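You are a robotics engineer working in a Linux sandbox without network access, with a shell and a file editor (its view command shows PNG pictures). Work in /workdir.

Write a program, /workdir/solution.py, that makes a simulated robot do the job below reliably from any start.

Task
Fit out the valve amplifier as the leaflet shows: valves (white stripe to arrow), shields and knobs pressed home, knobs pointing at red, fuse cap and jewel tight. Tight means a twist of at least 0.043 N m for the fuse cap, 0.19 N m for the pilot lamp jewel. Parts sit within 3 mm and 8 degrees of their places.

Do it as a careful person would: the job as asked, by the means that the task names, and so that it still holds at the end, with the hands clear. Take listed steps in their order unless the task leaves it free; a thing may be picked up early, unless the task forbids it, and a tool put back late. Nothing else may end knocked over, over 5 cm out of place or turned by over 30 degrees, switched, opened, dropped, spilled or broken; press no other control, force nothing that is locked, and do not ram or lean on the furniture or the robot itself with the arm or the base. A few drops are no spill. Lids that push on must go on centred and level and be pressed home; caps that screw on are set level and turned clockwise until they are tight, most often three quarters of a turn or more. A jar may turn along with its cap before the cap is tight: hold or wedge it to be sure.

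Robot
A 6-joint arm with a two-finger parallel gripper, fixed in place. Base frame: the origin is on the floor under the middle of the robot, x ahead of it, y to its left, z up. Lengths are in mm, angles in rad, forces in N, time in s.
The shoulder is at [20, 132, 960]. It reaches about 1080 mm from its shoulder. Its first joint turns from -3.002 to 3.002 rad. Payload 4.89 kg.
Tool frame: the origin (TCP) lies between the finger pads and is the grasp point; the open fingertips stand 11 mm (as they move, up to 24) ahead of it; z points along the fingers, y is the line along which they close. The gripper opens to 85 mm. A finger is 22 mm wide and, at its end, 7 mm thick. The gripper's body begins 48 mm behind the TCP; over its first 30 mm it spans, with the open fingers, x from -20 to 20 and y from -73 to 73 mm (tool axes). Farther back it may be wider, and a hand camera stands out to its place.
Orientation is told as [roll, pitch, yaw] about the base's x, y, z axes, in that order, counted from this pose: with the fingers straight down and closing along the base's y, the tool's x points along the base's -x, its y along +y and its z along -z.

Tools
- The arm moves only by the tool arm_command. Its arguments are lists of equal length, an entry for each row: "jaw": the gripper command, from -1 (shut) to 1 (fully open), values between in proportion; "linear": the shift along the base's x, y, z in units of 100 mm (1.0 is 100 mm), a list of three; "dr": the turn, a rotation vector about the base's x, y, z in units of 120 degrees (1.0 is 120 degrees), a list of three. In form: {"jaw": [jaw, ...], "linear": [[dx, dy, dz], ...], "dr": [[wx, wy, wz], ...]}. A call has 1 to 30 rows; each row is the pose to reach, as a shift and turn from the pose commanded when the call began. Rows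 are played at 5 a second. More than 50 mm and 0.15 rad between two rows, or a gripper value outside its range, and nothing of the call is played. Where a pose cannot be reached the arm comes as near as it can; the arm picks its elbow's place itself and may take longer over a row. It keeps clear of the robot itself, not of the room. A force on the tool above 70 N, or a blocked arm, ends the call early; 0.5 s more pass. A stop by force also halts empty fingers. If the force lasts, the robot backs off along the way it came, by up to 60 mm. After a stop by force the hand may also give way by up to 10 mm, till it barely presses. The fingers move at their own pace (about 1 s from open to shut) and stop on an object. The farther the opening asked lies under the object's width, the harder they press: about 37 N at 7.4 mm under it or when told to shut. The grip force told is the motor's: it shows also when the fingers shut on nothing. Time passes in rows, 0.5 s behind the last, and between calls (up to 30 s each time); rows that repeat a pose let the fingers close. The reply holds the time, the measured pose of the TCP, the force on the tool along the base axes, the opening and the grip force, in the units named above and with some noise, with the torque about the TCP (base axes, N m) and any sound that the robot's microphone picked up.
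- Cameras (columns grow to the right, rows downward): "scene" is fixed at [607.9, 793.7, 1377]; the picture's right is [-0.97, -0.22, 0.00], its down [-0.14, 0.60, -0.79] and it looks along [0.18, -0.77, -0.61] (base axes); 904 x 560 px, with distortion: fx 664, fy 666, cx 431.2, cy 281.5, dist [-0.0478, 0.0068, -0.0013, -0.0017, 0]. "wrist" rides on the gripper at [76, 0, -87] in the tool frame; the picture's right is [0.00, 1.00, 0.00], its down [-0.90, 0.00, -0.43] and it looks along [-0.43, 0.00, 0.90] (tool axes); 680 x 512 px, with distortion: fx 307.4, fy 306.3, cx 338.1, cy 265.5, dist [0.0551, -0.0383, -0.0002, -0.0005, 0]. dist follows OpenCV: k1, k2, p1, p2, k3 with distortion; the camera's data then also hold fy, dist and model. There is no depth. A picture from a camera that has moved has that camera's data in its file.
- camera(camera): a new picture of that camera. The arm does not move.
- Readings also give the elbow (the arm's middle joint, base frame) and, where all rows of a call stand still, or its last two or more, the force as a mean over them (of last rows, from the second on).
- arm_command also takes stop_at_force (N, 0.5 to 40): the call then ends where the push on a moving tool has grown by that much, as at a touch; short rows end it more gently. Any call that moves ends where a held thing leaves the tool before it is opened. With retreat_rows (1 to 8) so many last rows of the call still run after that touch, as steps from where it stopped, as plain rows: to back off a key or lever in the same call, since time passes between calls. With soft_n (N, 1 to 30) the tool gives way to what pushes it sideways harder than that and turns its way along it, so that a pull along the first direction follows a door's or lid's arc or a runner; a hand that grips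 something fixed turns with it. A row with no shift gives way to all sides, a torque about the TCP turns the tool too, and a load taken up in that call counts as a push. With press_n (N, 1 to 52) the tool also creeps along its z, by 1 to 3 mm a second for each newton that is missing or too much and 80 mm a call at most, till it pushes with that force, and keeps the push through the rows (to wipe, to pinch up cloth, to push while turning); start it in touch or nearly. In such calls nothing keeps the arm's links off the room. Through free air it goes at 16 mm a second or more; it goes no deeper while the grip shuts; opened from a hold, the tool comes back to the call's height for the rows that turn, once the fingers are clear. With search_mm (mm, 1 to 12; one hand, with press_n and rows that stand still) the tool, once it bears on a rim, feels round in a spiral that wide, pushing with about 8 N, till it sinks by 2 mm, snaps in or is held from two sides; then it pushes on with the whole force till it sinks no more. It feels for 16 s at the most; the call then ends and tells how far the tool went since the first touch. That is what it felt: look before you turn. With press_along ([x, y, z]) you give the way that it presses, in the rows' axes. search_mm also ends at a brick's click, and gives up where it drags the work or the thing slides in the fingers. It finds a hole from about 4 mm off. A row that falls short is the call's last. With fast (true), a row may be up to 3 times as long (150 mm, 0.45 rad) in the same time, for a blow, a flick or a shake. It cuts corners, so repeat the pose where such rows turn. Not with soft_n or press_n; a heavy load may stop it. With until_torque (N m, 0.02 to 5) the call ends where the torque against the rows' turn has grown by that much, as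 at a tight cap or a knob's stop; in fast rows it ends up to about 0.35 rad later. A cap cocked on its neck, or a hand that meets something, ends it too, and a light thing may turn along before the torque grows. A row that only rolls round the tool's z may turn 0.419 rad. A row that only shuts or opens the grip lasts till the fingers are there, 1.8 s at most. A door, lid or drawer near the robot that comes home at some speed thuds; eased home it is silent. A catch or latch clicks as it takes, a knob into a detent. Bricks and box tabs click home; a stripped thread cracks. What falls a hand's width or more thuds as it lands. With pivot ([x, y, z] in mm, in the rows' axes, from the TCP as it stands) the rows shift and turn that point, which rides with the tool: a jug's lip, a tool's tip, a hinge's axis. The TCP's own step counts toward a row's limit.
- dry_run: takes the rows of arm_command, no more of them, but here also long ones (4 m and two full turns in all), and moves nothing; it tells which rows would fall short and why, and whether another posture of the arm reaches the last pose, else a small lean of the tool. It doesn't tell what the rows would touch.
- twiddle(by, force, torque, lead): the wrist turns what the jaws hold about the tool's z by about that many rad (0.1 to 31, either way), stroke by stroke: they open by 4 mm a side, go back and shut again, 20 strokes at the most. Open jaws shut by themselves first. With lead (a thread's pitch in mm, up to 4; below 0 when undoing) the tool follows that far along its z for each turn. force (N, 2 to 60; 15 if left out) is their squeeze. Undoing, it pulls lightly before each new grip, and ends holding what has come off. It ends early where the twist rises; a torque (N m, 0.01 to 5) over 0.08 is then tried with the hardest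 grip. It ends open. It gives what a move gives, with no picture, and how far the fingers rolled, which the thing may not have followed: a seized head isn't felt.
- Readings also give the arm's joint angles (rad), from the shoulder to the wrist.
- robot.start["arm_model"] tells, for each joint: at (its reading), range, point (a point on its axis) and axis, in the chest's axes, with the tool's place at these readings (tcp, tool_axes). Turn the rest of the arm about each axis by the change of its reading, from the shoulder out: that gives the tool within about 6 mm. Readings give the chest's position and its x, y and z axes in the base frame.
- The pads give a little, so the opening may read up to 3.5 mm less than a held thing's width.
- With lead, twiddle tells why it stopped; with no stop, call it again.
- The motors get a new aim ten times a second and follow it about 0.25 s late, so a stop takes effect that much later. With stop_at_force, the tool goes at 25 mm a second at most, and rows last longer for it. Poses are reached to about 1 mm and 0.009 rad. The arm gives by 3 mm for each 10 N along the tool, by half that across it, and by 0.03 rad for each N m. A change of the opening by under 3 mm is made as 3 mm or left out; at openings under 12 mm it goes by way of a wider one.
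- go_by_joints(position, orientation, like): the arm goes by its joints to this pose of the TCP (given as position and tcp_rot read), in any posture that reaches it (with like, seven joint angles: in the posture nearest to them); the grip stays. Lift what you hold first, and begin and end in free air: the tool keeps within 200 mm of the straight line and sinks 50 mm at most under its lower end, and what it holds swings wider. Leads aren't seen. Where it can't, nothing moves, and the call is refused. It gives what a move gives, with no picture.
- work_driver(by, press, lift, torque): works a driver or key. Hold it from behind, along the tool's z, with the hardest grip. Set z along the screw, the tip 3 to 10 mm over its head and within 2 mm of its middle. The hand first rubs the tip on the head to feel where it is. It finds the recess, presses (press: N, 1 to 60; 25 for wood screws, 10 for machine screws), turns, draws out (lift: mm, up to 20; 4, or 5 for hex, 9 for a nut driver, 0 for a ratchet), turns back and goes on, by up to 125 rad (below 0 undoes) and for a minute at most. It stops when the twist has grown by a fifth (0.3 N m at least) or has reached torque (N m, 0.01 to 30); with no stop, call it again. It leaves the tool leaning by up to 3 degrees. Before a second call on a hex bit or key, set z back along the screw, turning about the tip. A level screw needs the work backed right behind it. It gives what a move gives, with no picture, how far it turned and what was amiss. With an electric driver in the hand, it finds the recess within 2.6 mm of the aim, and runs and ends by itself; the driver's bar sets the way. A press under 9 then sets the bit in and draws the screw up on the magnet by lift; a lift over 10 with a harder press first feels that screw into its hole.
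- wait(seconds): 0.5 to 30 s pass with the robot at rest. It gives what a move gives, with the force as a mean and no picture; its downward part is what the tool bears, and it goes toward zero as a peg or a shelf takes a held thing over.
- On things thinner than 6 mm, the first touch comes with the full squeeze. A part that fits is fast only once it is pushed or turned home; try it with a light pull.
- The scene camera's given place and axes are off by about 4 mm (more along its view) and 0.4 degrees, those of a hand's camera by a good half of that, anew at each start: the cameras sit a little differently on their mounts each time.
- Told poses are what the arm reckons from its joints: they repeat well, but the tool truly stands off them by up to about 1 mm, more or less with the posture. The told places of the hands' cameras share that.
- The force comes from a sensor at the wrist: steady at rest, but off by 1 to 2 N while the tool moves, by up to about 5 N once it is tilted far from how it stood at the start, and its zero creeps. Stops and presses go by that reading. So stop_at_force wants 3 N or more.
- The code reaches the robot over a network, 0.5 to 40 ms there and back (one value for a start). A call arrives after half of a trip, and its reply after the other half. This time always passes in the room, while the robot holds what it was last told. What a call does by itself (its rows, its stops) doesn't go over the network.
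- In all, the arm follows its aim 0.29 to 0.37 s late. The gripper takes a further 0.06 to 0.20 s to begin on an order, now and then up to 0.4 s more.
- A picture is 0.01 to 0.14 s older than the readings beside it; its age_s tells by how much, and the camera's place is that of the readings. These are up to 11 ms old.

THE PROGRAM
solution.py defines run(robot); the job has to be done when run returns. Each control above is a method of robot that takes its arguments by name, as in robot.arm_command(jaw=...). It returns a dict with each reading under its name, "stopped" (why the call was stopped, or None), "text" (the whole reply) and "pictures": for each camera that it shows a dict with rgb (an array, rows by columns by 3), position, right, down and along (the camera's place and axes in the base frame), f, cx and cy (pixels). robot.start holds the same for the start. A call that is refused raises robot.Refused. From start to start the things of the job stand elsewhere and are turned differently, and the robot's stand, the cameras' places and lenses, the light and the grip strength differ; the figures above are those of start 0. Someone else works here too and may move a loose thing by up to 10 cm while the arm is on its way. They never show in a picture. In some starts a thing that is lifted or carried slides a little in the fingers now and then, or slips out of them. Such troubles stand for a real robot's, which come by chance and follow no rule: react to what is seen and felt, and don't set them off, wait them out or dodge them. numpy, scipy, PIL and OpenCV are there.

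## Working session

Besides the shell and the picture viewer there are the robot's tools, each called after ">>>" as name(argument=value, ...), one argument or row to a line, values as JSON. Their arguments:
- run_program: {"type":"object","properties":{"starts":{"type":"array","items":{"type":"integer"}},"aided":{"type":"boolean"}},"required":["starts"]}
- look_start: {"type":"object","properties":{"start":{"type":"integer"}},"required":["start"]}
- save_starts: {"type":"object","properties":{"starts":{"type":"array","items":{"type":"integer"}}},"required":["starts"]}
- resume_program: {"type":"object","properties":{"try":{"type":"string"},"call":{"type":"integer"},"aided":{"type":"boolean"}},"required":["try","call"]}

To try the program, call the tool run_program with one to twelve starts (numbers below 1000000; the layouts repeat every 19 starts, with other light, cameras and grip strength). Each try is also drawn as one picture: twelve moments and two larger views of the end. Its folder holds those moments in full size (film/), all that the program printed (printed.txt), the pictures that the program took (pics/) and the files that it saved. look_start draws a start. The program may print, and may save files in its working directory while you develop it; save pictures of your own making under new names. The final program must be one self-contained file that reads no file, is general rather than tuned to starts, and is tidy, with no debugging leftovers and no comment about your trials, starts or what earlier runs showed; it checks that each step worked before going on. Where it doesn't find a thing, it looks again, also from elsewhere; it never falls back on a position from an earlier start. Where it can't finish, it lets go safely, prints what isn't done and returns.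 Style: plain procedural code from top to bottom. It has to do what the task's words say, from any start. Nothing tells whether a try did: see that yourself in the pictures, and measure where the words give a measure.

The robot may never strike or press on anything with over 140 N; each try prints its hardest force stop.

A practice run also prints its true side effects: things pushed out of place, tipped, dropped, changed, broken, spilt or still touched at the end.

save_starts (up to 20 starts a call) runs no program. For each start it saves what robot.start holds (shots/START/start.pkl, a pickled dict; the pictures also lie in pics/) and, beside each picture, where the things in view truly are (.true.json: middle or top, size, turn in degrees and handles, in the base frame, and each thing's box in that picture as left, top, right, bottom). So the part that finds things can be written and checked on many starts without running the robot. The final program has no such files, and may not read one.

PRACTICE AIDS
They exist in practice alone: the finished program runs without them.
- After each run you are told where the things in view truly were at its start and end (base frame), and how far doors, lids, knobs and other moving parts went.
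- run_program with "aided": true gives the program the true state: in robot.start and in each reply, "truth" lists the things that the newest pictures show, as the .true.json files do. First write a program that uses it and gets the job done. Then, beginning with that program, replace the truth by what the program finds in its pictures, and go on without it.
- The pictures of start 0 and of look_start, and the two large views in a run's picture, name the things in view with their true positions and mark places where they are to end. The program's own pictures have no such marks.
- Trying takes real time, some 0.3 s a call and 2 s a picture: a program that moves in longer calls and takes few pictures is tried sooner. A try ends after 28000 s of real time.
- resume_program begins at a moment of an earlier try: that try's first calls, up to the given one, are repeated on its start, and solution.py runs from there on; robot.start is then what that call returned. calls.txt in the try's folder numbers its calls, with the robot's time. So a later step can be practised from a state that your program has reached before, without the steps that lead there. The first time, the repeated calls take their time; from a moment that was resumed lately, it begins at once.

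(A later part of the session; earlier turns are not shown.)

```bash
cd /workdir; cat src/d_pictures.py src/e_looks.py
```

```text
# ---------------------------------------------------------------- pictures

def view_of(job, shot, camera):
    """A picture without its distortion, with the hand and the blank border marked as hidden."""
    lens = np.array([[shot["f"], 0, shot["cx"]], [0, shot.get("fy", shot["f"]), shot["cy"]], [0, 0, 1]])
    distortion = np.array(shot.get("dist", np.zeros(5)), float)
    rgb = np.ascontiguousarray(shot["rgb"], np.uint8)
    view = Record(rgb=cv2.undistort(rgb, lens, distortion).astype(np.float32), lens=lens, told=np.eye(4))
    view.told[:3] = np.transpose([shot["right"], shot["down"], shot["along"], shot["position"]])
    set_mount(view, job.mount if camera == "wrist" else np.zeros(6))
    hidden = np.uint8(cv2.undistort(np.full(rgb.shape[:2], 255, np.uint8), lens, distortion) < 250)
    if camera == "wrist":
        middles, halves, _ = hand_boxes(job.reply["opening"])
        for middle, half in zip(middles[:6], halves):
            for side in (1, -1):
                corners = (middle + half * lattice((-1, 1), (-1, 1), (-1, 1))) * (1, side, 1)
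                paint(hidden, pixels(view, placed(measured(job), corners)), 1)
    view.hidden = cv2.dilate(hidden, np.ones((5, 5), np.uint8)) > 0
    return view


def take_picture(job, camera="wrist"):
    return view_of(job, job.robot.camera(camera=camera)["pictures"][camera], camera)


def set_mount(view, mount):
    """Places the camera: mount is how far it sits from its told pose, in its own axes."""
    view.pose = view.told @ shift(*mount[:3]) @ turn(*mount[3:])
    view.matrix = view.lens @ inverse(view.pose)[:3]


def pixels(view, points):
    seen = points @ view.matrix[:, :3].T + view.matrix[:, 3]
    return seen[..., :2] / np.maximum(seen[..., 2:], 10)


def paint(image, corners, value):
    cv2.fillConvexPoly(image, cv2.convexHull(np.int32(np.clip(corners, -8000, 8000) * 16)), value, shift=4)


def sampled(view, image, points):
    """The image's values at a grid of points in the room, and whether each is in sight."""
    spots = np.float32(np.clip(pixels(view, points), -9, 9999))
    ahead = (points - view.pose[:3, 3]) @ view.pose[:3, 2] > 10
    in_sight = cv2.remap(np.uint8(~view.hidden), spots, None, cv2.INTER_NEAREST) > 0
    return cv2.remap(image, spots, None, cv2.INTER_LINEAR), in_sight & ahead


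def sheet(half_x, half_y, step):
    """A level grid of points round the origin, x along its rows."""
    xs, ys = np.meshgrid(np.arange(-half_x, half_x + step / 2, step), np.arange(-half_y, half_y + step / 2, step))
    return np.dstack([xs, ys, np.zeros_like(xs)])


# ---------------------------------------------------------------- finding the chassis

SOCKETS = [place[0] for kind, place in STEPS if kind in VALVES]
SHAFTS = [place[0] for kind, place in STEPS if kind == "knob"]
# Patches of the deck that are easy to match: middle and half size.
LANDMARKS = ([((x, 0, 4), (10.5, 10.5)) for x in SOCKETS] + [((x, -29, 0), (10, 10)) for x in SOCKETS]
             + [((x + side, -58, 0), (7, 16)) for x in SHAFTS for side in (-19, 19)])


def deck_shade(points):
    """How bright the deck is in red light at these points of the chassis frame."""
    x, y = points[..., 0], points[..., 1]
    shade = np.where((np.abs(x) < 180) & (np.abs(y) < 95), 0.6, 0.25)
    shade[(np.abs(x) < 176) & (np.abs(y + 63.5) < 27.5)] = 0.15
    shade[((np.abs(x - 115) < 43) | (np.abs(x + 20) < 34)) & (np.abs(y - 68) < 22)] = 0.15
    for socket in SOCKETS:
        spot = x - socket + 1j * y
        pin = 8.75 * np.exp(1j * (np.floor(np.angle(spot) * 4 / np.pi) + 0.5) * np.pi / 4)
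        shade[np.abs(spot) < 14.3] = 0.85
        shade[(np.abs(spot) < 4) | (np.abs(spot - pin) < 1.4) | (np.abs(spot + 4.3j) < 1.3)] = 0.15
        shade[(y > -33.4) & (y < -21.4 - 2 * np.abs(x - socket))] = 0.15
    for shaft in SHAFTS:
        spot = y + 60 + 1j * (x - shaft)
        tick = spot * np.exp(-1j * np.clip(np.round(np.angle(spot) * 6 / np.pi), -4, 4) * np.pi / 6)
        shade[(np.abs(tick.real - 18.75) < 2.25) & (np.abs(tick.imag) < 0.6)] = 0.85
    return np.float32(shade)


def spot_chassis(view):
    """The pose on the mat at which the chassis best matches a picture, or None."""
    step = 5.0
    grid = sheet(700, 1000, step) + (600, 0, DECK)
    red, in_sight = sampled(view, cv2.GaussianBlur(view.rgb[..., 0], (0, 0), 1), grid)
    mat = sampled(view, likeness(tints(view), MAT), grid)[0] * in_sight
    bare, bench, best = np.argwhere(cv2.blur(mat, (5, 5)) > 0.8), np.zeros(mat.shape, np.uint8), (0.2, None)
    if not len(bare):
        return None
    paint(bench, bare[:, ::-1], 1)
    for yaw in np.radians(np.arange(0, 360, 3)):
        local = placed(turn(0, 0, -yaw), sheet(210, 210, step))
        deck = (np.abs(local[..., :2]) < (180, 95)).all(-1)
        shade = cv2.GaussianBlur(deck_shade(local), (0, 0), 0.7)
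        pattern = deck * (shade - shade[deck].mean()) / shade[deck].std()
        alike, level, power, covered = (
            cv2.filter2D(np.float32(image), -1, np.float32(weights / deck.sum()))
            for image, weights in ((red, pattern), (red, deck), (red ** 2, deck), (bench * (in_sight - mat), deck)))
        _, score, _, (column, row) = cv2.minMaxLoc(alike / np.sqrt(np.abs(power - level ** 2) + 50) * covered ** 2)
        if score > best[0]:
            best = (score, shift(*grid[row, column]) @ turn(0, 0, yaw))
    return best[1]


def sight_landmarks(view, chassis, reach):
    """The landmarks found within reach mm of where they should be, each as its chassis point and its pixel."""
    found, step = [], 0.5
    for middle, (half_x, half_y) in LANDMARKS:
        patch, in_sight = sampled(view, view.rgb, placed(chassis, sheet(half_x + reach, half_y + reach, step) + middle))
        if in_sight.mean() < 0.5:
            continue
        blur = length(placed(chassis, middle) - view.pose[:3, 3]) / view.lens[0, 0] * 0.7
        fine = cv2.GaussianBlur(deck_shade(sheet(half_x, half_y, step / 3) + middle), (0, 0), 3 * blur / step)
        match = cv2.matchTemplate(patch[..., 0].copy(), fine[::3, ::3].copy(), cv2.TM_CCOEFF_NORMED)
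        _, score, _, peak = cv2.minMaxLoc(cv2.resize(match, None, fx=5, fy=5, interpolation=cv2.INTER_LANCZOS4))
        offset = (np.array(peak) - 2) / 5 * step - reach
        if score > (0.93 if middle[1] == -29 else 0.75) and np.abs(offset).max() < reach - step:
            found.append((middle, pixels(view, placed(chassis, np.r_[offset, 0] + middle))))
    return found


def locate_chassis(job, views, reaches, calibrate=False):
    """Refines the chassis pose, and if asked the wrist camera's mount, from the landmarks. Tells how many agree."""
    agreeing = 0
    for reach in reaches:
        sightings = [(view, sight_landmarks(view, job.chassis, reach)) for view in views]
        sightings = [(view, *map(np.array, zip(*found))) for view, found in sightings if found]
        if not sightings:
            return 0
        leeway = np.r_[reach / 3, reach / 3, reach / 1000, np.repeat((2.5, 0.005), 3) * calibrate]

        def errors(guess):
            change = guess * leeway
            chassis = job.chassis @ shift(*change[:2], 0) @ turn(0, 0, change[2])
            for view in views:
                set_mount(view, job.mount + change[3:])
            misses = [pixels(view, placed(chassis, points)) - spots for view, points, spots in sightings]
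            return np.r_[np.vstack(misses).ravel(), guess]

        best = least_squares(errors, np.zeros(9), loss="soft_l1" if reach > 6 else "cauchy").x
        agreeing = int((length(errors(best)[:-9].reshape(-1, 2)) < 2.5).sum())
        change = best * leeway
        job.chassis, job.mount = job.chassis @ shift(*change[:2], 0) @ turn(0, 0, change[2]), job.mount + change[3:]
    return agreeing


# ---------------------------------------------------------------- what the things look like

# Ranges of log brightness, redness and yellowness, each counted from that of the bench's green mat.
MATERIALS = {
    "mat": ((-0.7, 0.35), (-0.10, 0.07), (-0.06, 0.08)),
    "black": ((-3.0, -0.25), (0.10, 0.42), (-0.22, 0.11)),
    "sooty": ((-3.0, -0.8), (-0.02, 0.32), (-0.22, 0.02)),
    "charcoal": ((-3.0, 0.0), (0.15, 0.38), (-0.22, -0.04)),
    "hollow": ((-3.0, -0.5), (-0.15, 0.25), (-0.15, 0.08)),
    "steel": ((-1.2, 0.9), (0.13, 0.33), (-0.25, 0.02)),
    "metal": ((0.1, 1.2), (0.17, 0.35), (-0.22, -0.04)),
    "paint": ((-0.6, 0.8), (0.13, 0.25), (-0.21, -0.12)),
    "cream": ((-0.15, 1.1), (0.21, 0.33), (-0.08, 0.10)),
    "red": ((-1.4, 0.2), (0.66, 2.50), (-0.20, 0.18)),
    "brown": ((-1.0, -0.05), (0.45, 0.68), (-0.03, 0.35)),
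    "wood": ((0.1, 0.8), (0.36, 0.50), (0.07, 0.20)),
    "shaded wood": ((-1.1, -0.1), (0.33, 0.62), (0.05, 0.38)),
    "mirror": ((-3.0, 3.0), (-3.0, 3.0), (-3.0, 3.0)),
}
MATERIAL_NUMBER = {name: number for number, name in enumerate(MATERIALS)}
MATERIAL_RANGES = np.float32(list(MATERIALS.values()))
MAT, MIRROR = MATERIAL_NUMBER["mat"], MATERIAL_NUMBER["mirror"]


def turned(*outline):
    return np.vstack([ring(radius, height, 20) for height, radius in outline])


def valve_pieces(material, top, radius):
    return [(material, turned((0, 15.75), (18, 15.75))), ("steel", turned((-10, 8.5), (0, 9))),
            ("steel", turned((26, 10.5))), ("steel", turned((19, 7.5), (top - 14, 7.5))),
            ("steel", turned((top - 14, radius - 0.5), (top - 7.5, radius - 1), (top - 2.5, radius - 5), (top, 2)))]


# Each thing as convex pieces: material and corners. The first piece is the one that is searched for.
PIECES = {
    "preamp valve": valve_pieces("red", 54.5, 14),
    "power valve": valve_pieces("black", 72.5, 14.75),
    "rectifier valve": valve_pieces("brown", 88, 13.5),
    "shield": [("metal", turned((62, 19.3), (66, 17.8))), ("hollow", turned((66.1, 8.7))), ("mirror", turned((0, 20), (60, 20)))],
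    "fuse": [("metal", turned((0, 3.15), (32, 3.15)))],
    "jewel": [("red", turned((9.5, 8.7), (12.5, 7.9), (15.3, 5.4), (17, 1))), ("mirror", turned((0, 10), (9.5, 10)))],
    "fuse cap": [("charcoal", turned((16, 9.3))), ("sooty", turned((0, 9.5), (15, 9.5)))],
    "knob": [("cream", turned((0, 11.2), (3, 11.2))), ("cream", turned((3, 7.5), (16, 7))),
             ("cream", np.vstack([lattice((-4.2, 4.2), (-12, 7), (3, 15.5)), lattice((-0.6, 0.6), 17, (3, 15.5))])),
             ("steel", lattice((-0.7, 0.7), (1, 16), 16))],
    "valve block": [("wood", lattice((-150, 150), (-26, 26), 0)), ("shaded wood", lattice((-150, 150), (-26, 26), (-20, 0)))]
                   + [("shaded wood", turned((0.5, 11)) + (x, 0, 0)) for x in BLOCK_HOLES],
    "fuse block": [("wood", lattice((-22, 22), (-18, 18), 0)), ("shaded wood", lattice((-22, 22), (-18, 18), (-16, 0)))],
    "chassis": [("paint", lattice((-180, 180), (-95, 95), (-55, 0))), ("charcoal", lattice((-176, 176), (-91, -36), 0)),
                ("charcoal", np.vstack([lattice((72, 158), (57, 79), (0, 67)), lattice((82, 148), (44, 92), (8, 57))])),
                ("charcoal", np.vstack([lattice((-54, 14), (57, 79), (0, 53)), lattice((-45, 5), (44, 92), (7, 45))])),
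                ("metal", turned((0, 16), (51, 16)) + (-110, 68, 0))]
               + [("mirror", turned((0, 19), (8, 19)) + (x, 0, 0)) for x in SOCKETS]
               + [("mirror", turned((0, 11), (13, 6)) + (x, -60, 0)) for x in SHAFTS + [65]],
}
LYING_TILT = {"preamp valve": 1.62, "power valve": 1.59, "rectifier valve": 1.5}


def corners_of(kind):
    return np.vstack([corners for _, corners in PIECES[kind]])


def in_painting_order(view, kind, pose):
    """The thing's pieces as material and pixels, those that lie behind first."""
    eye = placed(inverse(pose), view.pose[:3, 3])
    pieces = sorted(PIECES[kind], key=lambda piece: -abs(eye[2] - piece[1][:, 2].mean()))
    return [(material, pixels(view, placed(pose, corners))) for material, corners in pieces]


def tints(view):
    """Each pixel's brightness, redness and yellowness, counted from the mat's."""
    if not hasattr(view, "tints"):
        red, green, blue = np.moveaxis(np.log(cv2.GaussianBlur(view.rgb, (0, 0), 0.8) + 10), -1, 0)
        view.tints = np.dstack([green, red - green, green - blue])
        mat = (red - green < -0.14) & (green - blue > 0.03) & ~view.hidden
        view.tints -= np.median(view.tints[mat], axis=0) if mat.sum() > 2000 else np.float32((4.65, -0.24, 0.18))
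    return view.tints


def likeness(tint, material):
    """From 0 to 1, how well the tints suit the material, given by its number, or one for each pixel."""
    ranges = MATERIAL_RANGES[material]
    excess = (tint - np.clip(tint, ranges[..., 0], ranges[..., 1])) / np.float32((0.2, 0.05, 0.04))
    return np.exp(-0.5 * np.einsum("...i,...i", excess, excess))


def known_things(job, but=None):
    """Kind and pose of everything that has been found."""
    return ([("chassis", job.chassis)] + [(thing.kind, thing.pose) for thing in job.blocks + job.loose if thing is not but]
            + [(kind, job.chassis @ shift(*place)) for kind, place in job.fitted])


def backdrop(view, things, point=None):
    """The material expected at each pixel, and where known things hide what is at the point."""
    eye = view.pose[:3, 3]
    expected, hidden = np.zeros(view.hidden.shape, np.uint8), np.uint8(view.hidden)
    for kind, pose in sorted(things, key=lambda thing: (thing[0] in KINDS, -length(thing[1][:3, 3] - eye))):
        for material, corners in in_painting_order(view, kind, pose):
            paint(expected, corners, MATERIAL_NUMBER[material])
        if point is not None:
            local_eye, local_point = placed(inverse(pose), [eye, point])
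            for _, corners in PIECES[kind]:
                nearest = np.clip(local_point, corners.min(0), corners.max(0))
                if (local_eye - nearest) @ (local_point - nearest) < 0:
                    paint(hidden, pixels(view, placed(pose, corners)), 1)
    return expected, hidden > 0


# ---------------------------------------------------------------- matching a thing to pictures

def cut_outs(views, things, kind, pose, margin):
    """From each view, the patch round a thing, with how much better than the backdrop each of its materials suits."""
    corners = placed(pose, corners_of(kind))
    middle, patches = corners.mean(0), []
    materials = sorted({piece[0] for piece in PIECES[kind]} - {"mirror"})
    for view in views:
        spots = pixels(view, corners)
        border = margin * view.lens[0, 0] / max((middle - view.pose[:3, 3]) @ view.pose[:3, 2], 10) + 4
        left, top = np.int32(np.clip(spots.min(0) - border, 0, view.hidden.shape[::-1]))
        right, bottom = np.int32(np.clip(spots.max(0) + border, 0, view.hidden.shape[::-1]))
        if min(right - left, bottom - top) < 1.5 * border:
            continue
        window = np.s_[top:bottom, left:right]
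        expected, hidden = (image[window] for image in backdrop(view, things, middle))
        shown = ~hidden & (expected != MIRROR) & ((expected == MAT) | (kind in KINDS))
        behind = likeness(tints(view)[window], expected)
        suits = np.array([behind] + [likeness(tints(view)[window], MATERIAL_NUMBER[name]) for name in materials])
        gains = np.array([cv2.GaussianBlur((np.maximum(suit, 0.35) - behind) * shown, (0, 0), 0.8) for suit in suits])
        patches.append(Record(view=view, corner=(left, top), shown=shown, suits=suits, gains=gains, materials=["mirror"] + materials))
    return patches


def drawn(patch, kind, pose):
    """The thing in the patch: 0 beside it, else 1 plus the place of the material in the patch's list."""
    image = np.zeros(patch.shown.shape, np.uint8)
    for material, corners in in_painting_order(patch.view, kind, pose):
        paint(image, corners - patch.corner, 1 + patch.materials.index(material))
    return image


def evidence(patches, kind, pose):
    """How many more pixels are accounted for with the thing at this pose than without it."""
    total = 0.0
    for patch in patches:
        image = drawn(patch, kind, pose)
        total += sum(patch.gains[k][image == k + 1].sum() for k in range(1, len(patch.gains)))
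    return total


def agreement(patches, kind, pose):
    """From 0 to 1, how well the pictures show the thing at this pose, with the backdrop all round it."""
    main, gains, rims = [[]], [[]], [[]]
    for patch in patches:
        image = drawn(patch, kind, pose)
        near, far = (cv2.dilate(image, np.ones((size, size), np.uint8)) > 0 for size in (5, 11))
        rims.append(patch.suits[0][far & ~near & patch.shown])
        gains += [patch.gains[k][(image == k + 1) & patch.shown] for k in range(1, len(patch.gains))]
        k = patch.materials.index(PIECES[kind][0][0])
        main.append(patch.suits[k][(image == k + 1) & patch.shown])
    main, gain, rim = (max(np.concatenate(values).sum() / (sum(map(len, values)) + 25), 0) for values in (main, gains, rims))
    return np.sqrt(main * gain) * rim


def best_pose(score, start, steps, finest):
    """Climbs to the nudge of the start pose that scores best; steps are the first strides along the six ways."""
    strides = [stride for stride in np.diag(np.array(steps, float)) if stride.any()]
    nudge, best, scale = np.zeros(6), score(start), 1.0
    for _ in range(80):
        before = best
        for stride in strides:
            for sense in (scale, -scale):
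                trial = score(nudged(start, nudge + sense * stride))
                if trial > best:
                    nudge, best = nudge + sense * stride, trial
                    break
        scale /= 1 if best > before else 2
        if scale < finest:
            break
    return nudged(start, nudge)


def floor_under(job, points):
    """The height of what a thing would rest on at these points."""
    floor = np.full(points.shape[:-1], BENCH)
    for kind, pose in known_things(job)[:1 + len(job.blocks)]:
        inside = (np.abs(placed(inverse(pose), points)) < PIECES[kind][0][1].max(0))[..., :2].all(-1)
        floor = np.where(inside, pose[2, 3], floor)
    return floor


def resting(kind, pose, floor):
    """The pose let down till the thing rests on the floor, or in the hole of a block if it stands upright there."""
    corners = np.vstack([corners_of(kind)] + [ring(4, -PINS, 12)] * (kind in VALVES))
    in_hole = stands(pose) and BENCH < floor < DECK
    sunk = in_hole * (PINS if kind in VALVES else 12 if kind == "fuse" else 0)
    return raised(pose, floor - sunk - (corners @ pose[2, :3]).min() - pose[2, 3])


def leans(kind, pose):
    return not stands(pose) and abs(pose[2, 2] - np.cos(LYING_TILT[kind])) > 1e-3


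def match(patches, kind, pose, floor, stride=3.0, finest=0.1):
    """The resting pose near the given one that suits the patches best."""
    spin = {"knob": 0.2, "fuse block": 0.1, "valve block": 0.03}.get(kind, 0) if stands(pose) else 0.12
    tip, middle = 0.12 * leans(kind, pose), shift(*corners_of(kind).mean(0))

    def settled(centred):
        return resting(kind, centred @ inverse(middle), floor)

    return settled(best_pose(lambda trial: evidence(patches, kind, settled(trial)), pose @ middle,
                             (stride, stride, 0, tip, tip, spin), finest))


def stances(kind):
    """The ways in which a thing of this kind may rest: lists of turns that differ only in heading."""
    headings = [turn(0, 0, yaw) for yaw in np.radians(np.arange(0, 360, 20))]
    ways = [headings[:9], headings[9:]] if kind == "knob" else [headings[:1] if kind in KINDS else headings[:9]]
    tilts = [LYING_TILT[kind], 1.0, 0.55] if kind in VALVES else [LYING_TILT[kind]] if kind in LYING_TILT else []
    return ways + [[way @ turn(0, tilt, 0) for way in headings] for tilt in tilts]
```

```bash
cd /workdir; cat src/f_finding.py src/g_looking.py
```

```text
# ---------------------------------------------------------------- finding the loose things

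CELL = 2.5
BENCH_SHEET = sheet(350, 540, CELL) - (90, 0, 0)


def bench_frame(job):
    """On the bench under the middle of the chassis, with x across the chassis and away from the robot."""
    across = job.chassis[:3, 1] * np.sign(job.chassis[:3, 1] @ outward(job.chassis[:3, 3]))
    return shift(*job.chassis[:2, 3], BENCH) @ turn(0, 0, heading(across))


def seen_as(views, marks, points):
    """Whether each point falls on marked pixels in any of the views that look down on it steeply."""
    return np.any([np.logical_and(*sampled(view, np.uint8(mark), points)) & (unit(view.pose[:3, 3] - points)[..., 2] > 0.72)
                   for view, mark in zip(views, marks)], axis=0)


def map_mat(job, views):
    """Notes how far the mat reaches, be it bare or under the things on it."""
    grid = placed(job.bench, BENCH_SHEET)
    bare = ndimage.binary_opening(seen_as(views, [likeness(tints(view), MAT) > 0.7 for view in views], grid), iterations=2)
    near = ndimage.distance_transform_edt(~bare & (floor_under(job, grid) == BENCH), CELL) < 40
    job.mat |= ndimage.distance_transform_edt(near, CELL) > 42


def map_clutter(job, views):
    """Notes points on whatever else stands on the mat or behind it."""
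    things, clouds = known_things(job), []
    plain = [(likeness(tints(view), MAT) > 0.2) | ndimage.binary_dilation(backdrop(view, things)[0] != MAT, iterations=9)
             for view in views]
    behind_edge = np.cumsum(job.mat, axis=1)[::2, ::2] > 8
    for height, cells in ((8, 1), (40, 4), (75, 4)):
        grid = placed(raised(job.bench, height), BENCH_SHEET[::2, ::2])
        taken = behind_edge & seen_as(views, [~mark for mark in plain], grid) & ~seen_as(views, plain, grid)
        taken = ndimage.binary_opening(taken, np.ones((cells, cells)))
        clouds.append(grid[taken & ~ndimage.binary_erosion(taken, iterations=3)])
    job.clutter = np.vstack(clouds)


def mat_margin(job, points):
    """How far inside the mat's edge the points lie."""
    cells = (placed(inverse(job.bench), points) - BENCH_SHEET[0, 0]) / CELL
    return ndimage.map_coordinates(ndimage.distance_transform_edt(job.mat, CELL), (cells[:, 1], cells[:, 0]), order=0)


def promising_spots(job, views, kind, stance):
    """Where the first piece of a thing of this kind seems to be, were it resting that way."""
    things, (material, corners), grid = known_things(job), PIECES[kind][0], placed(job.bench, BENCH_SHEET)
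    floors = floor_under(job, grid)
    for floor in np.unique(floors):
        grid[floors == floor, 2] = placed(resting(kind, stance, floor), corners.mean(0))[2]
    votes, voters = np.zeros(floors.shape, np.float32), 0.3
    for view in views:
        unexplained = 1 - likeness(tints(view), backdrop(view, things)[0])
        gain, in_sight = sampled(view, likeness(tints(view), MATERIAL_NUMBER[material]) * unexplained, grid)
        votes, voters = votes + gain * in_sight, voters + in_sight
    size = min(np.ptp(corners[:, 1]), 40) / CELL
    votes = ndimage.gaussian_filter(votes / voters, size / 4) - 0.8 * ndimage.gaussian_filter(votes / voters, size)
    votes *= job.mat * np.where(floors == DECK, 0.4, 1)
    peaks = (votes == ndimage.maximum_filter(votes, int(size) + 3)) & (votes > 0.04)
    return grid[peaks][np.argsort(-votes[peaks])[:7]]


def likely_things(job, views, kind):
    """Things of this kind that the views may show besides those that are known."""
    things, corners, found = known_things(job), PIECES[kind][0][1], []
    for ways in stances(kind):
        spots = list(promising_spots(job, views, kind, ways[0]))
        if kind in VALVES and stands(ways[0]):
            spots += block_holes(job)
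        for spot in spots:
            floor = floor_under(job, spot)
            starts = [resting(kind, shift(*spot) @ way @ shift(*-corners.mean(0)), floor) for way in ways]
            patches = cut_outs(views, things, kind, starts[0], 150 if kind == "valve block" else 15 if stands(ways[0]) else 75)
            start = max(starts, key=lambda pose: evidence(patches, kind, pose))
            if kind == "valve block":
                start = max((start @ shift(x, 0, 0) for x in range(-140, 141, 20)), key=lambda pose: evidence(patches, kind, pose))
            patches = cut_outs(views, things, kind, start, 20)
            pose = match(patches, kind, start, floor, finest=0.1)
            found.append(Record(kind=kind, pose=pose, floor=floor, views=views, evidence=evidence(patches, kind, pose),
                                trust=agreement(patches, kind, pose) * plausibility(job, kind, pose, floor)))
    return [thing for thing in found if thing.trust > 0.25]


def plausibility(job, kind, pose, floor):
    """From 0 to 1, how likely a thing is to rest like this: on the mat, outside the others, leaning only on them."""
    middle = corners_of(kind).mean(0)
    core, shell = (placed(pose, middle + (corners_of(kind) - middle) * size) for size in (0.65, 1.4))
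    if mat_margin(job, core).mean() < 4 or not stands(pose) and (core[:, 2] < floor_under(job, core)).any():
        return 0
    if leans(kind, pose):
        return 0.9 if (np.maximum(shell[:, 2], floor) < floor_under(job, shell)).any() else 0.5
    return 0.6 if floor == DECK else 1


def block_holes(job):
    return [placed(block.pose, (x, 0, 0)) for block in job.blocks if block.kind == "valve block" for x in BLOCK_HOLES]


def overlap(one, other):
    """Whether two things would stand in each other's room."""
    axes, radii = [], 0
    for thing in (one, other):
        corners = corners_of(thing.kind)
        axes.append(placed(thing.pose, lattice(0, 0, np.linspace(0, corners[:, 2].max(), 8)))[:, :2])
        radii += corners[:, 0].max()
    return length(axes[0][:, None] - axes[1]).min() < 0.7 * radii


def missing(job, kind):
    """How many things of this kind have still to be found."""
    wanted = max(sum(step[0] == kind for step in STEPS), 1)
    return wanted - sum(known == kind for known, _ in known_things(job))


def find_things(job, views):
    """Adds what the views show to the known things, the big ones first."""
    for kinds in (("valve block",), ("fuse block",), ("shield",), VALVES, ("knob", "jewel", "fuse cap")):
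        found = [thing for kind in kinds if missing(job, kind) for thing in likely_things(job, views, kind)]
        rivals = []
        for thing in sorted(found, key=lambda thing: -thing.evidence * thing.trust ** 0.5):
            if not any(overlap(thing, other) for other in rivals + job.loose * (thing.kind in KINDS)):
                rivals.append(thing)
        for thing in sorted(rivals, key=lambda thing: -thing.trust):
            if missing(job, thing.kind):
                (job.loose if thing.kind in KINDS else job.blocks).append(thing)
    for block in job.blocks:
        if block.kind == "fuse block" and missing(job, "fuse"):
            job.loose.append(Record(kind="fuse", pose=resting("fuse", block.pose, block.pose[2, 3]), floor=block.pose[2, 3], views=views))


STRIPE_ANGLES = wrapped(np.radians(np.arange(0, 360, 2)))


def stripe_signs(views, things, pose):
    """For every second degree round a valve's base, how clearly the stripe shows there, and how well it is seen."""
    points = placed(pose @ turn(0, 0, -np.pi / 2), [ring(15.9, height, 180) for height in np.linspace(2, 16, 12)])
    normals = unit(points[0] - points[0].mean(0))
    signs, weights = np.zeros(180), np.zeros(180)
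    for view in views:
        light, in_sight = sampled(view, np.log(view.rgb[..., 1:].mean(-1) + 10), points)
        covered, _ = sampled(view, np.uint8(backdrop(view, things, placed(pose, (0, 0, 9)))[1]), points)
        ridge = np.minimum(light - np.roll(light, 6, 1), light - np.roll(light, -6, 1)).reshape(4, 3, 180).mean(1)
        sight = view.pose[:3, 3] - points[6]
        square_on = np.einsum("ij,ij->i", normals, unit(sight - np.outer(sight @ pose[:3, 2], pose[:3, 2])))
        size = np.einsum("ij,ij->i", normals, sight) / length(sight) ** 3 * view.lens[0, 0] ** 2
        weight = size * (square_on > 0.6) * (in_sight & (covered == 0)).all(0)
        signs, weights = signs + weight * (ridge.min(0) + ridge.mean(0)) / 2, weights + weight
    return signs / (weights + 0.1), weights


# ---------------------------------------------------------------- looking round

# Where the hand stops to look: x, y and z in the bench frame, its roll and its outward lean.
BENCH_STOPS = ((-260, 260, 260, 0, 0), (-340, 0, 200, 0, 0.3), (-260, -260, 260, 0, 0),
               (-90, -260, 260, 0, 0), (-90, 0, 260, 0, 0), (-90, 260, 260, 0, 0))
DECK_STOPS = ((-40, 60, 200, -2, 0), (-40, 40, 180, -1, 0), (-60, 0, 180, 0, 0), (-40, -40, 180, 1, 0), (-40, -60, 200, 2, 0))


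def look_from(job, stops, offset=(0, 0, 0)):
    views = []
    for *place, roll, lean in stops:
        tool = job.bench @ shift(*np.add(place, offset)) @ turn(0, 0, roll) @ turn(0, -lean, 0) @ FINGERS_DOWN
        out = outward(tool[:3, 3])
        travel(job, within_reach(shift(*out * min(850 - out @ (tool[:3, 3] - FIRST_JOINT), 0)) @ tool), 85)
        views.append(take_picture(job))
    return views


def find_chassis(job):
    """Finds the chassis, first with the fixed camera, else from high over the bench. Gives the views of the bench."""
    for bearing in (None, 0, 0.6, -0.6):
        if bearing is not None:
            travel(job, turn(0, 0, bearing) @ shift(600, 0, 1100) @ FINGERS_DOWN, 85)
        for camera in ("scene",) if bearing is None else ("wrist", "scene"):
            pose = spot_chassis(take_picture(job, camera))
            if pose is not None:
                job.chassis = pose
                job.bench, job.mat = bench_frame(job), np.zeros(BENCH_SHEET.shape[:2], bool)
                views = look_from(job, BENCH_STOPS)
                if locate_chassis(job, views, (28, 8)) >= 6:
                    return views if locate_chassis(job, views + look_from(job, DECK_STOPS), (8, 3, 3), True) >= 12 else None
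    return None


def survey(job):
    """Finds everything on the bench afresh, each time from somewhat elsewhere. Tells whether the chassis was found."""
    views = None
    if job.bench is not None:
        job.surveys += 1
        views = look_from(job, BENCH_STOPS, (30 * np.cos(2.4 * job.surveys), 60 * np.sin(2.4 * job.surveys), 0))
        if locate_chassis(job, views + look_from(job, DECK_STOPS[1:4]), (16, 3)) < 6:
            views = None
    views = views or find_chassis(job)
    if views:
        job.blocks, job.loose, job.in_doubt = [], [], False
        map_mat(job, views)
        find_things(job, views)
        map_clutter(job, views)
        for part in job.loose:
            if part.kind in VALVES and stands(part.pose):
                turn_to_stripe(job, part, views, 180)
    return bool(views)


def look_closely(job, part):
    """Refines a part's pose from a new picture. Tells whether the part is still there."""
    view = take_picture(job)
    in_block = part.kind == "fuse" and stands(part.pose)
    thing = next(block for block in job.blocks if block.kind == "fuse block") if in_block else part
    thing.views = thing.views + [view]
    things = [known for known in known_things(job, thing) if known[1] is not part.pose]
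    patches = cut_outs(thing.views if leans(thing.kind, thing.pose) else [view], things, thing.kind, thing.pose, 12)
    pose = match(patches, thing.kind, thing.pose, thing.floor, 1.5, 0.08)
    if (agreement(cut_outs([view], things, thing.kind, pose, 12), thing.kind, pose) < 0.25
            or length(pose[:3, 3] - thing.pose[:3, 3]) > 9):
        job.in_doubt = True
        return False
    part.pose = pose @ inverse(thing.pose) @ part.pose
    thing.pose = pose
    return True


def turn_to_stripe(job, part, views, within):
    """Turns a valve's pose to where the views show its stripe, within so many degrees. Tells whether they do."""
    signs, _ = stripe_signs(views, known_things(job, part), part.pose)
    signs[np.abs(STRIPE_ANGLES) > np.radians(within)] = 0
    if signs.max() < 0.2:
        return False
    peak = STRIPE_ANGLES[np.argmax(signs)]
    offsets = wrapped(STRIPE_ANGLES - peak)
    weights = np.maximum(signs - signs.max() / 3, 0) * (np.abs(offsets) < 0.25)
    part.pose = part.pose @ turn(0, 0, peak + np.average(offsets, weights=weights))
    return True


def find_stripe(job, part):
    """Looks at a standing valve from the side where its stripe most likely is, till the stripe is seen face on."""
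    for _ in range(7):
        signs, weights = stripe_signs(part.views, known_things(job, part), part.pose)
        unseen = ndimage.gaussian_filter1d(np.exp(-3 * weights), 12, mode="wrap")
        part.pose = part.pose @ turn(0, 0, STRIPE_ANGLES[np.argmax(np.maximum(signs, 0.12) + 0.1 * unseen)])
        above, points = raised(part.pose, BENCH + 140 - part.pose[2, 3]), obstacles(job)
        tools = [within_reach(above @ turn(0, 0, np.pi / 2 + off) @ shift(-30, 0, up) @ FINGERS_DOWN)
                 for up in (0, 25, 50) for off in (0, 0.25, -0.25)]
        travel(job, next((tool for tool in tools if pose_cost(points, tool, 70, 0) < 5), tools[-1]), 70)
        if not look_closely(job, part):
            return False
        if turn_to_stripe(job, part, part.views[-1:], 32):
            return True
    job.in_doubt = True
    return False


def roll_in_grip(job, part):
    """How far a standing valve has turned as the fingers shut on it; nought where its stripe isn't in sight."""
    before, views = part.pose, [take_picture(job)]
    part.pose = match(cut_outs(views, known_things(job, part), part.kind, before, 8), part.kind, before, part.floor, 1, 0.1)
    seen = length(part.pose[:3, 3] - before[:3, 3]) < 3 and turn_to_stripe(job, part, views, 20)
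    return difference(before, part.pose)[5] if seen else 0
```

```bash
cd /workdir; cat src/s_skills.py src/t_chassis.py src/u_run.py
```

```text
# ---------------------------------------------------------------- taking and letting go

def holds(job, part):
    return -4.5 < job.reply["opening"] - KINDS[part.kind].width < 4.5


def take(job, part, grasp):
    """Looks at the part once more from just above, and picks it up."""
    shape = KINDS[part.kind]
    above = max(shape.outline[-1][0] - shape.low + 10, 45)
    if not travel(job, backed_off(part.pose @ grasp, above), shape.width + OPEN_BY) or not look_closely(job, part):
        return False
    tool = part.pose @ grasp
    move(job, within_reach(backed_off(tool, above - 5)))
    if not play(job, [within_reach(pose) for pose in line(job.aim, tool, 10)] + [tool], stop_at_force=8):
        if length(difference(job.aim, tool)[:3]) > 3:
            move(job, within_reach(backed_off(job.aim, above)))
            return False
    set_fingers(job, 0)
    if not holds(job, part):
        set_fingers(job, shape.width + OPEN_BY)
        move(job, within_reach(backed_off(job.aim, above)))
        return False
    if part.kind in VALVES and stands(part.pose):
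        grasp = turn(0, 0, -roll_in_grip(job, part)) @ grasp
    part.grasp, job.held = grasp, part
    job.loose = [other for other in job.loose if other is not part]
    move(job, raised(job.aim, 22), step=8)
    return holds(job, part)


def let_go(job):
    """Opens the fingers a little and draws them up off the part."""
    part, job.held = job.held, None
    shape = KINDS[part.kind]
    part.pose = measured(job) @ inverse(part.grasp)
    set_fingers(job, shape.width + 9)
    clear = backed_off(job.aim, shape.outline[-1][0] - shape.low + 8)
    play(job, [within_reach(pose) for pose in line(job.aim, clear, 15)])


def height_over(job, goal):
    """How far the foot of the part in the hand is above its goal."""
    return (measured(job) @ inverse(job.held.grasp))[2, 3] - goal[2, 3]


def press(job, force, rows, **options):
    play(job, [job.aim] * rows, press_n=force, press_along=[0, 0, -1], **options)


def feel_into(job, goal, entry, search=3):
    """Lowers the part in the hand onto its goal till it bears, and feels for the hole if it stands too high."""
    tool = goal @ job.held.grasp
    move(job, within_reach(raised(tool, job.aim[2, 3] - tool[2, 3] - 2)))
    move(job, raised(tool, -1), step=4, stop_at_force=5)
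    if height_over(job, goal) > entry and holds(job, job.held):
        press(job, 8, 8)
        if height_over(job, goal) > entry:
            press(job, 10, 6, search_mm=search)
        press(job, 1, 4)
    return height_over(job, goal) <= entry and holds(job, job.held)


def carry(job, goal):
    """Brings the part in the hand over its goal. Tells whether it arrives there."""
    part = job.held
    return travel(job, raised(goal @ part.grasp, KINDS[part.kind].rise)) and holds(job, part)


def resting_places(job, part, lying=False):
    """Where a part can be put: standing valves and the fuse in a free hole of their block, all else on free mat."""
    if part.kind == "fuse" and not lying:
        spots = [block.pose[:3, 3] for block in job.blocks if block.kind == "fuse block"]
    elif part.kind in VALVES and not lying:
        spots = [hole for hole in block_holes(job)
                 if all(other is part or length(other.pose[:3, 3] - hole) > 20 for other in job.loose)]
    else:
        grid = placed(job.bench, BENCH_SHEET[::8, ::8]).reshape(-1, 3)
        room = cKDTree(obstacles(job, part)[:, :2]).query(grid[:, :2])[0] - 30 * lying
        x, y, _ = np.abs(placed(inverse(job.chassis), grid)).T - 30 * lying
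        free = (mat_margin(job, grid) > 35 + 30 * lying) & (room > 30) & ((x > 230) | (y > 145 + job.pull))
        awkward = np.abs(length((grid - FIRST_JOINT)[:, :2]) - 650) + length(grid - job.chassis[:3, 3]) / 2 - 4 * np.minimum(room, 80)
        spots = grid[free][np.argsort(awkward[free])[:12:4]]
    if lying:
        stance = turn(0, 0, heading(job.bench[:, 0])) @ turn(0, -LYING_TILT[part.kind], 0) @ shift(*-corners_of(part.kind).mean(0))
    else:
        stance = turn(0, 0, heading(job.chassis[:, 0]))
    return [resting(part.kind, shift(*spot) @ stance, spot[2]) for spot in spots]


def put_down(job, places):
    """Stands the part in the hand on the handiest of these places, and lets go of it."""
    part, points = job.held, obstacles(job)
    shape = KINDS[part.kind]
    options = [min(((pose_cost(points, place @ turn(0, 0, spin) @ part.grasp, shape.width + 9, shape.rise)
                     + abs(wrapped(spin)) * (part.kind == "knob"), place @ turn(0, 0, spin)) for spin in GRASP_TURNS),
                   key=lambda option: option[0]) for place in places]
    for cost, goal in sorted(options, key=lambda option: option[0])[:2]:
        if holds(job, part) and cost < np.inf and carry(job, goal):
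            if feel_into(job, goal, 9 if part.kind in VALVES + ("fuse",) else 20, 6):
                let_go(job)
                job.loose.append(Record(kind=part.kind, pose=goal, floor=floor_under(job, goal[:3, 3]), views=[]))
                return
    if holds(job, part):
        move(job, raised(job.aim, BENCH - job.aim[2, 3]), step=5, stop_at_force=4)
    let_go(job)
    job.in_doubt = True


def set_aside(job, part):
    """Puts a part where it is easy to take, standing if that can be done; failing that, a neighbour that is in the way."""
    for other in sorted(job.loose, key=lambda other: length(other.pose[:3, 3] - part.pose[:3, 3]))[:3]:
        for lying in (False,) if stands(other.pose) else (False, True):
            places = [place for place in resting_places(job, other, lying)
                      if other is part or length((place - part.pose)[:3, 3]) > length((other.pose - part.pose)[:3, 3]) + 20]
            plan = plan_grasp(job, other, places, False)
            if plan:
                take(job, other, plan.grasp)
                if job.held:
                    put_down(job, places)
                return
    job.in_doubt = True


# ---------------------------------------------------------------- fitting

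def press_home(job, goal):
    """Presses the part in the hand down till it snaps in."""
    for extra in (0, 8):
        if "snap" not in job.heard:
            press(job, KINDS[job.held.kind].push + extra, 14)
            press(job, 1, 6)
    return "snap" in job.heard


def stroke_range(job, axis):
    """How far the hand may turn back and forth about an upright axis from where it is."""
    points, width, ends = obstacles(job, job.held), KINDS[job.held.kind].width + 9, []
    limit = max(pose_cost(points, job.aim, width, 0) + 1.5, 3)
    for sense in (1, -1):
        angle = 0.0
        while abs(angle) < 1.0:
            cost = pose_cost(points, axis @ turn(0, 0, angle + 0.1 * sense) @ inverse(axis) @ job.aim, width, 0)
            if cost == np.inf or cost > limit and abs(angle) > 0.25:
                break
            angle += 0.1 * sense
        ends.append(angle)
    return ends


def screw_tight(job, goal):
    """Turns the part in the hand clockwise, stroke by stroke, till it is tight."""
    kind = job.held.kind
    axis, start, wide = shift(*goal[:3, 3]), job.aim, KINDS[kind].width + 9
    back, forth = stroke_range(job, axis)
    arc = [axis @ turn(0, 0, angle) @ inverse(axis) @ start for angle in np.arange(back, forth - 0.01, -0.1)]
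    at, turned = int(round(back / 0.1)), 0.0
    for _ in range(40):
        sunk = [raised(pose, -min(turned / (2 * np.pi), 2)) for pose in arc]
        if not play(job, sunk[at:], until_torque=TIGHT[kind] + 0.08) and bears_twist(job, axis):
            return True
        turned, at = turned - difference(sunk[at], job.aim)[5], 0
        way = sunk[int(np.argmin([length(difference(pose, job.aim)[3:]) for pose in sunk]))::-1]
        play(job, [job.aim] + way + way[-1:] * 2, [wide] * (len(way) + 2) + [0])
        if turned > 20 or not holds(job, job.held):
            break
    return False


def bears_twist(job, axis):
    """Leans on the part in the hand a little further. Tells whether it resists with more than it needs to be tight."""
    for _ in range(3):
        move(job, axis @ turn(0, 0, -0.02 - TIGHT[job.held.kind] / 6) @ inverse(axis) @ job.aim)
        if job.reply["torque"][2] > TIGHT[job.held.kind] + 0.1:
            return True
    return False


def fit(job, part, plan):
    """One attempt to fetch a part and fit it. A part that doesn't go in is put down again."""
    shape, seat = KINDS[part.kind], inverse(job.chassis) @ plan.goal
    done = take(job, part, plan.grasp) and carry(job, plan.goal)
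    if done:
        locate_chassis(job, [take_picture(job)], (4,))
        goal, job.heard = job.chassis @ seat, ""
        done = feel_into(job, goal, shape.entry) or "snap" in job.heard
        if done and part.kind in TIGHT:
            done = screw_tight(job, goal)
        elif done and shape.push:
            done = press_home(job, goal)
    if done:
        let_go(job)
    elif job.held:
        put_down(job, resting_places(job, part))
    return done


def plan_fit(job, part, place):
    if not stands(part.pose):
        return None
    return plan_grasp(job, part, [job.chassis @ shift(*place)], part.kind in KEYED)


def carry_out(job, kind, place):
    """Fits a part of this kind at its place, looking round and trying again where that is needed."""
    for attempt in range(10):
        if (job.in_doubt or all(part.kind != kind for part in job.loose)) and not survey(job):
            break
        plans = [(plan_fit(job, part, place), part) for part in job.loose if part.kind == kind]
        if not plans:
            continue
        plan, part = sorted(plans, key=lambda pair: pair[0].cost if pair[0] else np.inf)[attempt // 3 % len(plans)]
        if kind in VALVES and stands(part.pose):
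            if not find_stripe(job, part):
                continue
            plan = plan_fit(job, part, place)
        if plan is None:
            set_aside(job, part)
        elif fit(job, part, plan):
            job.fitted.append((kind, place))
            return True
    return False


# ---------------------------------------------------------------- bringing the chassis within reach

def all_in_reach(chassis):
    """Whether the hand can get at every place of the leaflet in its turn, with the chassis at this pose."""
    for number, (kind, place) in enumerate(STEPS):
        points = obstacles(Record(chassis=chassis, blocks=[], loose=[], fitted=STEPS[:number], clutter=np.zeros((0, 3))))
        rounds = ([grasp_pose(kind, about, tilt, True) for about in GRASP_TURNS] for tilt in UPRIGHT_TILTS)
        if not any(arrival_costs(points, kind, chassis @ shift(*place), grasps[9::18] if kind == "knob" else grasps).min() < 2.5
                   for grasps in rounds):
            return False
    return True


def pull_needed(job):
    """How far the chassis has to come, transformers first, for the arm to reach all its places."""
    if job.chassis[:3, 1] @ outward(job.chassis[:3, 3]) > 0 or all_in_reach(job.chassis):
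        return 0
    return next((distance for distance in range(10, 130, 10) if all_in_reach(job.chassis @ shift(0, distance, 0))), 130) + 8


def in_the_way(job, part):
    x, y, _ = placed(inverse(job.chassis) @ part.pose, corners_of(part.kind)).T
    return part.floor == BENCH and ((np.abs(x) < 190) & (y > 0) & (y < 120 + job.pull)).any()


def pull_chassis(job):
    """Takes the chassis by its small transformer and slides it towards the robot."""
    tool = min((job.chassis @ shift(-10, 68, 29) @ turn(0, 0, yaw) @ FINGERS_DOWN for yaw in (0, np.pi)),
               key=lambda pose: abs(arm_posture(pose).roll))
    if travel(job, within_reach(raised(tool, 60)), 70) and move(job, tool, step=10, stop_at_force=8):
        set_fingers(job, 0)
        if abs(job.reply["opening"] - 48) < 6:
            move(job, shift(*job.chassis[:3, 1] * (job.pull + 10)) @ tool, step=3)
            move(job, shift(*difference(job.aim, measured(job))[:3]) @ job.aim, step=3)
            job.chassis = shift(*difference(tool, measured(job))[:2], 0) @ job.chassis
        set_fingers(job, 70)
    move(job, within_reach(raised(job.aim, 60)), step=20)
    job.in_doubt = True


def bring_within_reach(job):
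    """Draws the chassis nearer if the arm can't reach all its places, first clearing its way."""
    job.pull = pull_needed(job)
    for _ in range(12):
        if not job.pull:
            break
        blocking = [part for part in job.loose if in_the_way(job, part)]
        if blocking:
            set_aside(job, max(blocking, key=lambda part: placed(part.pose, corners_of(part.kind))[:, 2].max()))
        else:
            pull_chassis(job)
        if job.in_doubt:
            job.pull = pull_needed(job) if survey(job) else 0
    job.pull = 0


def push_chassis_back(job, home):
    """Slides the chassis back with both fingertips on its rear wall, if it stands far from where it was."""
    for _ in range(3):
        away = placed(inverse(job.chassis), home[:3, 3])
        if length(away) < 42 or away[1] > -20:
            break
        wall = job.chassis @ shift(-10, 95, -14) @ turn(0, 0, -np.pi / 2)
        before, touching, after = (wall @ shift(x - 14, 0, 0) @ turn(0, -0.35, 0) @ FINGERS_DOWN for x in (-10, 0, -away[1] - 12))
        if travel(job, raised(before, 40), 85) and move(job, before, step=10, stop_at_force=8):
            move(job, after, step=3)
            job.chassis = job.chassis @ shift(0, difference(touching, measured(job))[:3] @ job.chassis[:3, 1], 0)
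            move(job, shift(*job.chassis[:3, 1] * 30) @ job.aim, step=6)
    return length(job.chassis[:3, 3] - home[:3, 3]) < 50


# ---------------------------------------------------------------- the job

def run(robot):
    job = Record(robot=robot, reply=robot.start, width=85, held=None, heard="", mount=np.zeros(6),
                 chassis=shift(2000, 0, DECK), bench=None, blocks=[], loose=[], fitted=[], clutter=np.zeros((0, 3)),
                 surveys=0, in_doubt=True, pull=0)
    job.aim = measured(job)
    try:
        if survey(job):
            home = job.chassis
            bring_within_reach(job)
            for kind, place in STEPS:
                if not carry_out(job, kind, place):
                    break
            if not push_chassis_back(job, home):
                print("Not done: the chassis isn't back in its place.")
            travel(job, within_reach(job.bench @ shift(-260, 0, 260) @ FINGERS_DOWN), 85)
        else:
            print("The chassis can't be found.")
    except robot.Refused as refusal:
        print("The robot refused a move:", refusal)
        if job.held:
            put_down(job, [])
    for number, (kind, _) in enumerate(STEPS, 1):
        if number > len(job.fitted):
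            print(f"Not done: part {number} of {len(STEPS)}, a {kind}.")
```

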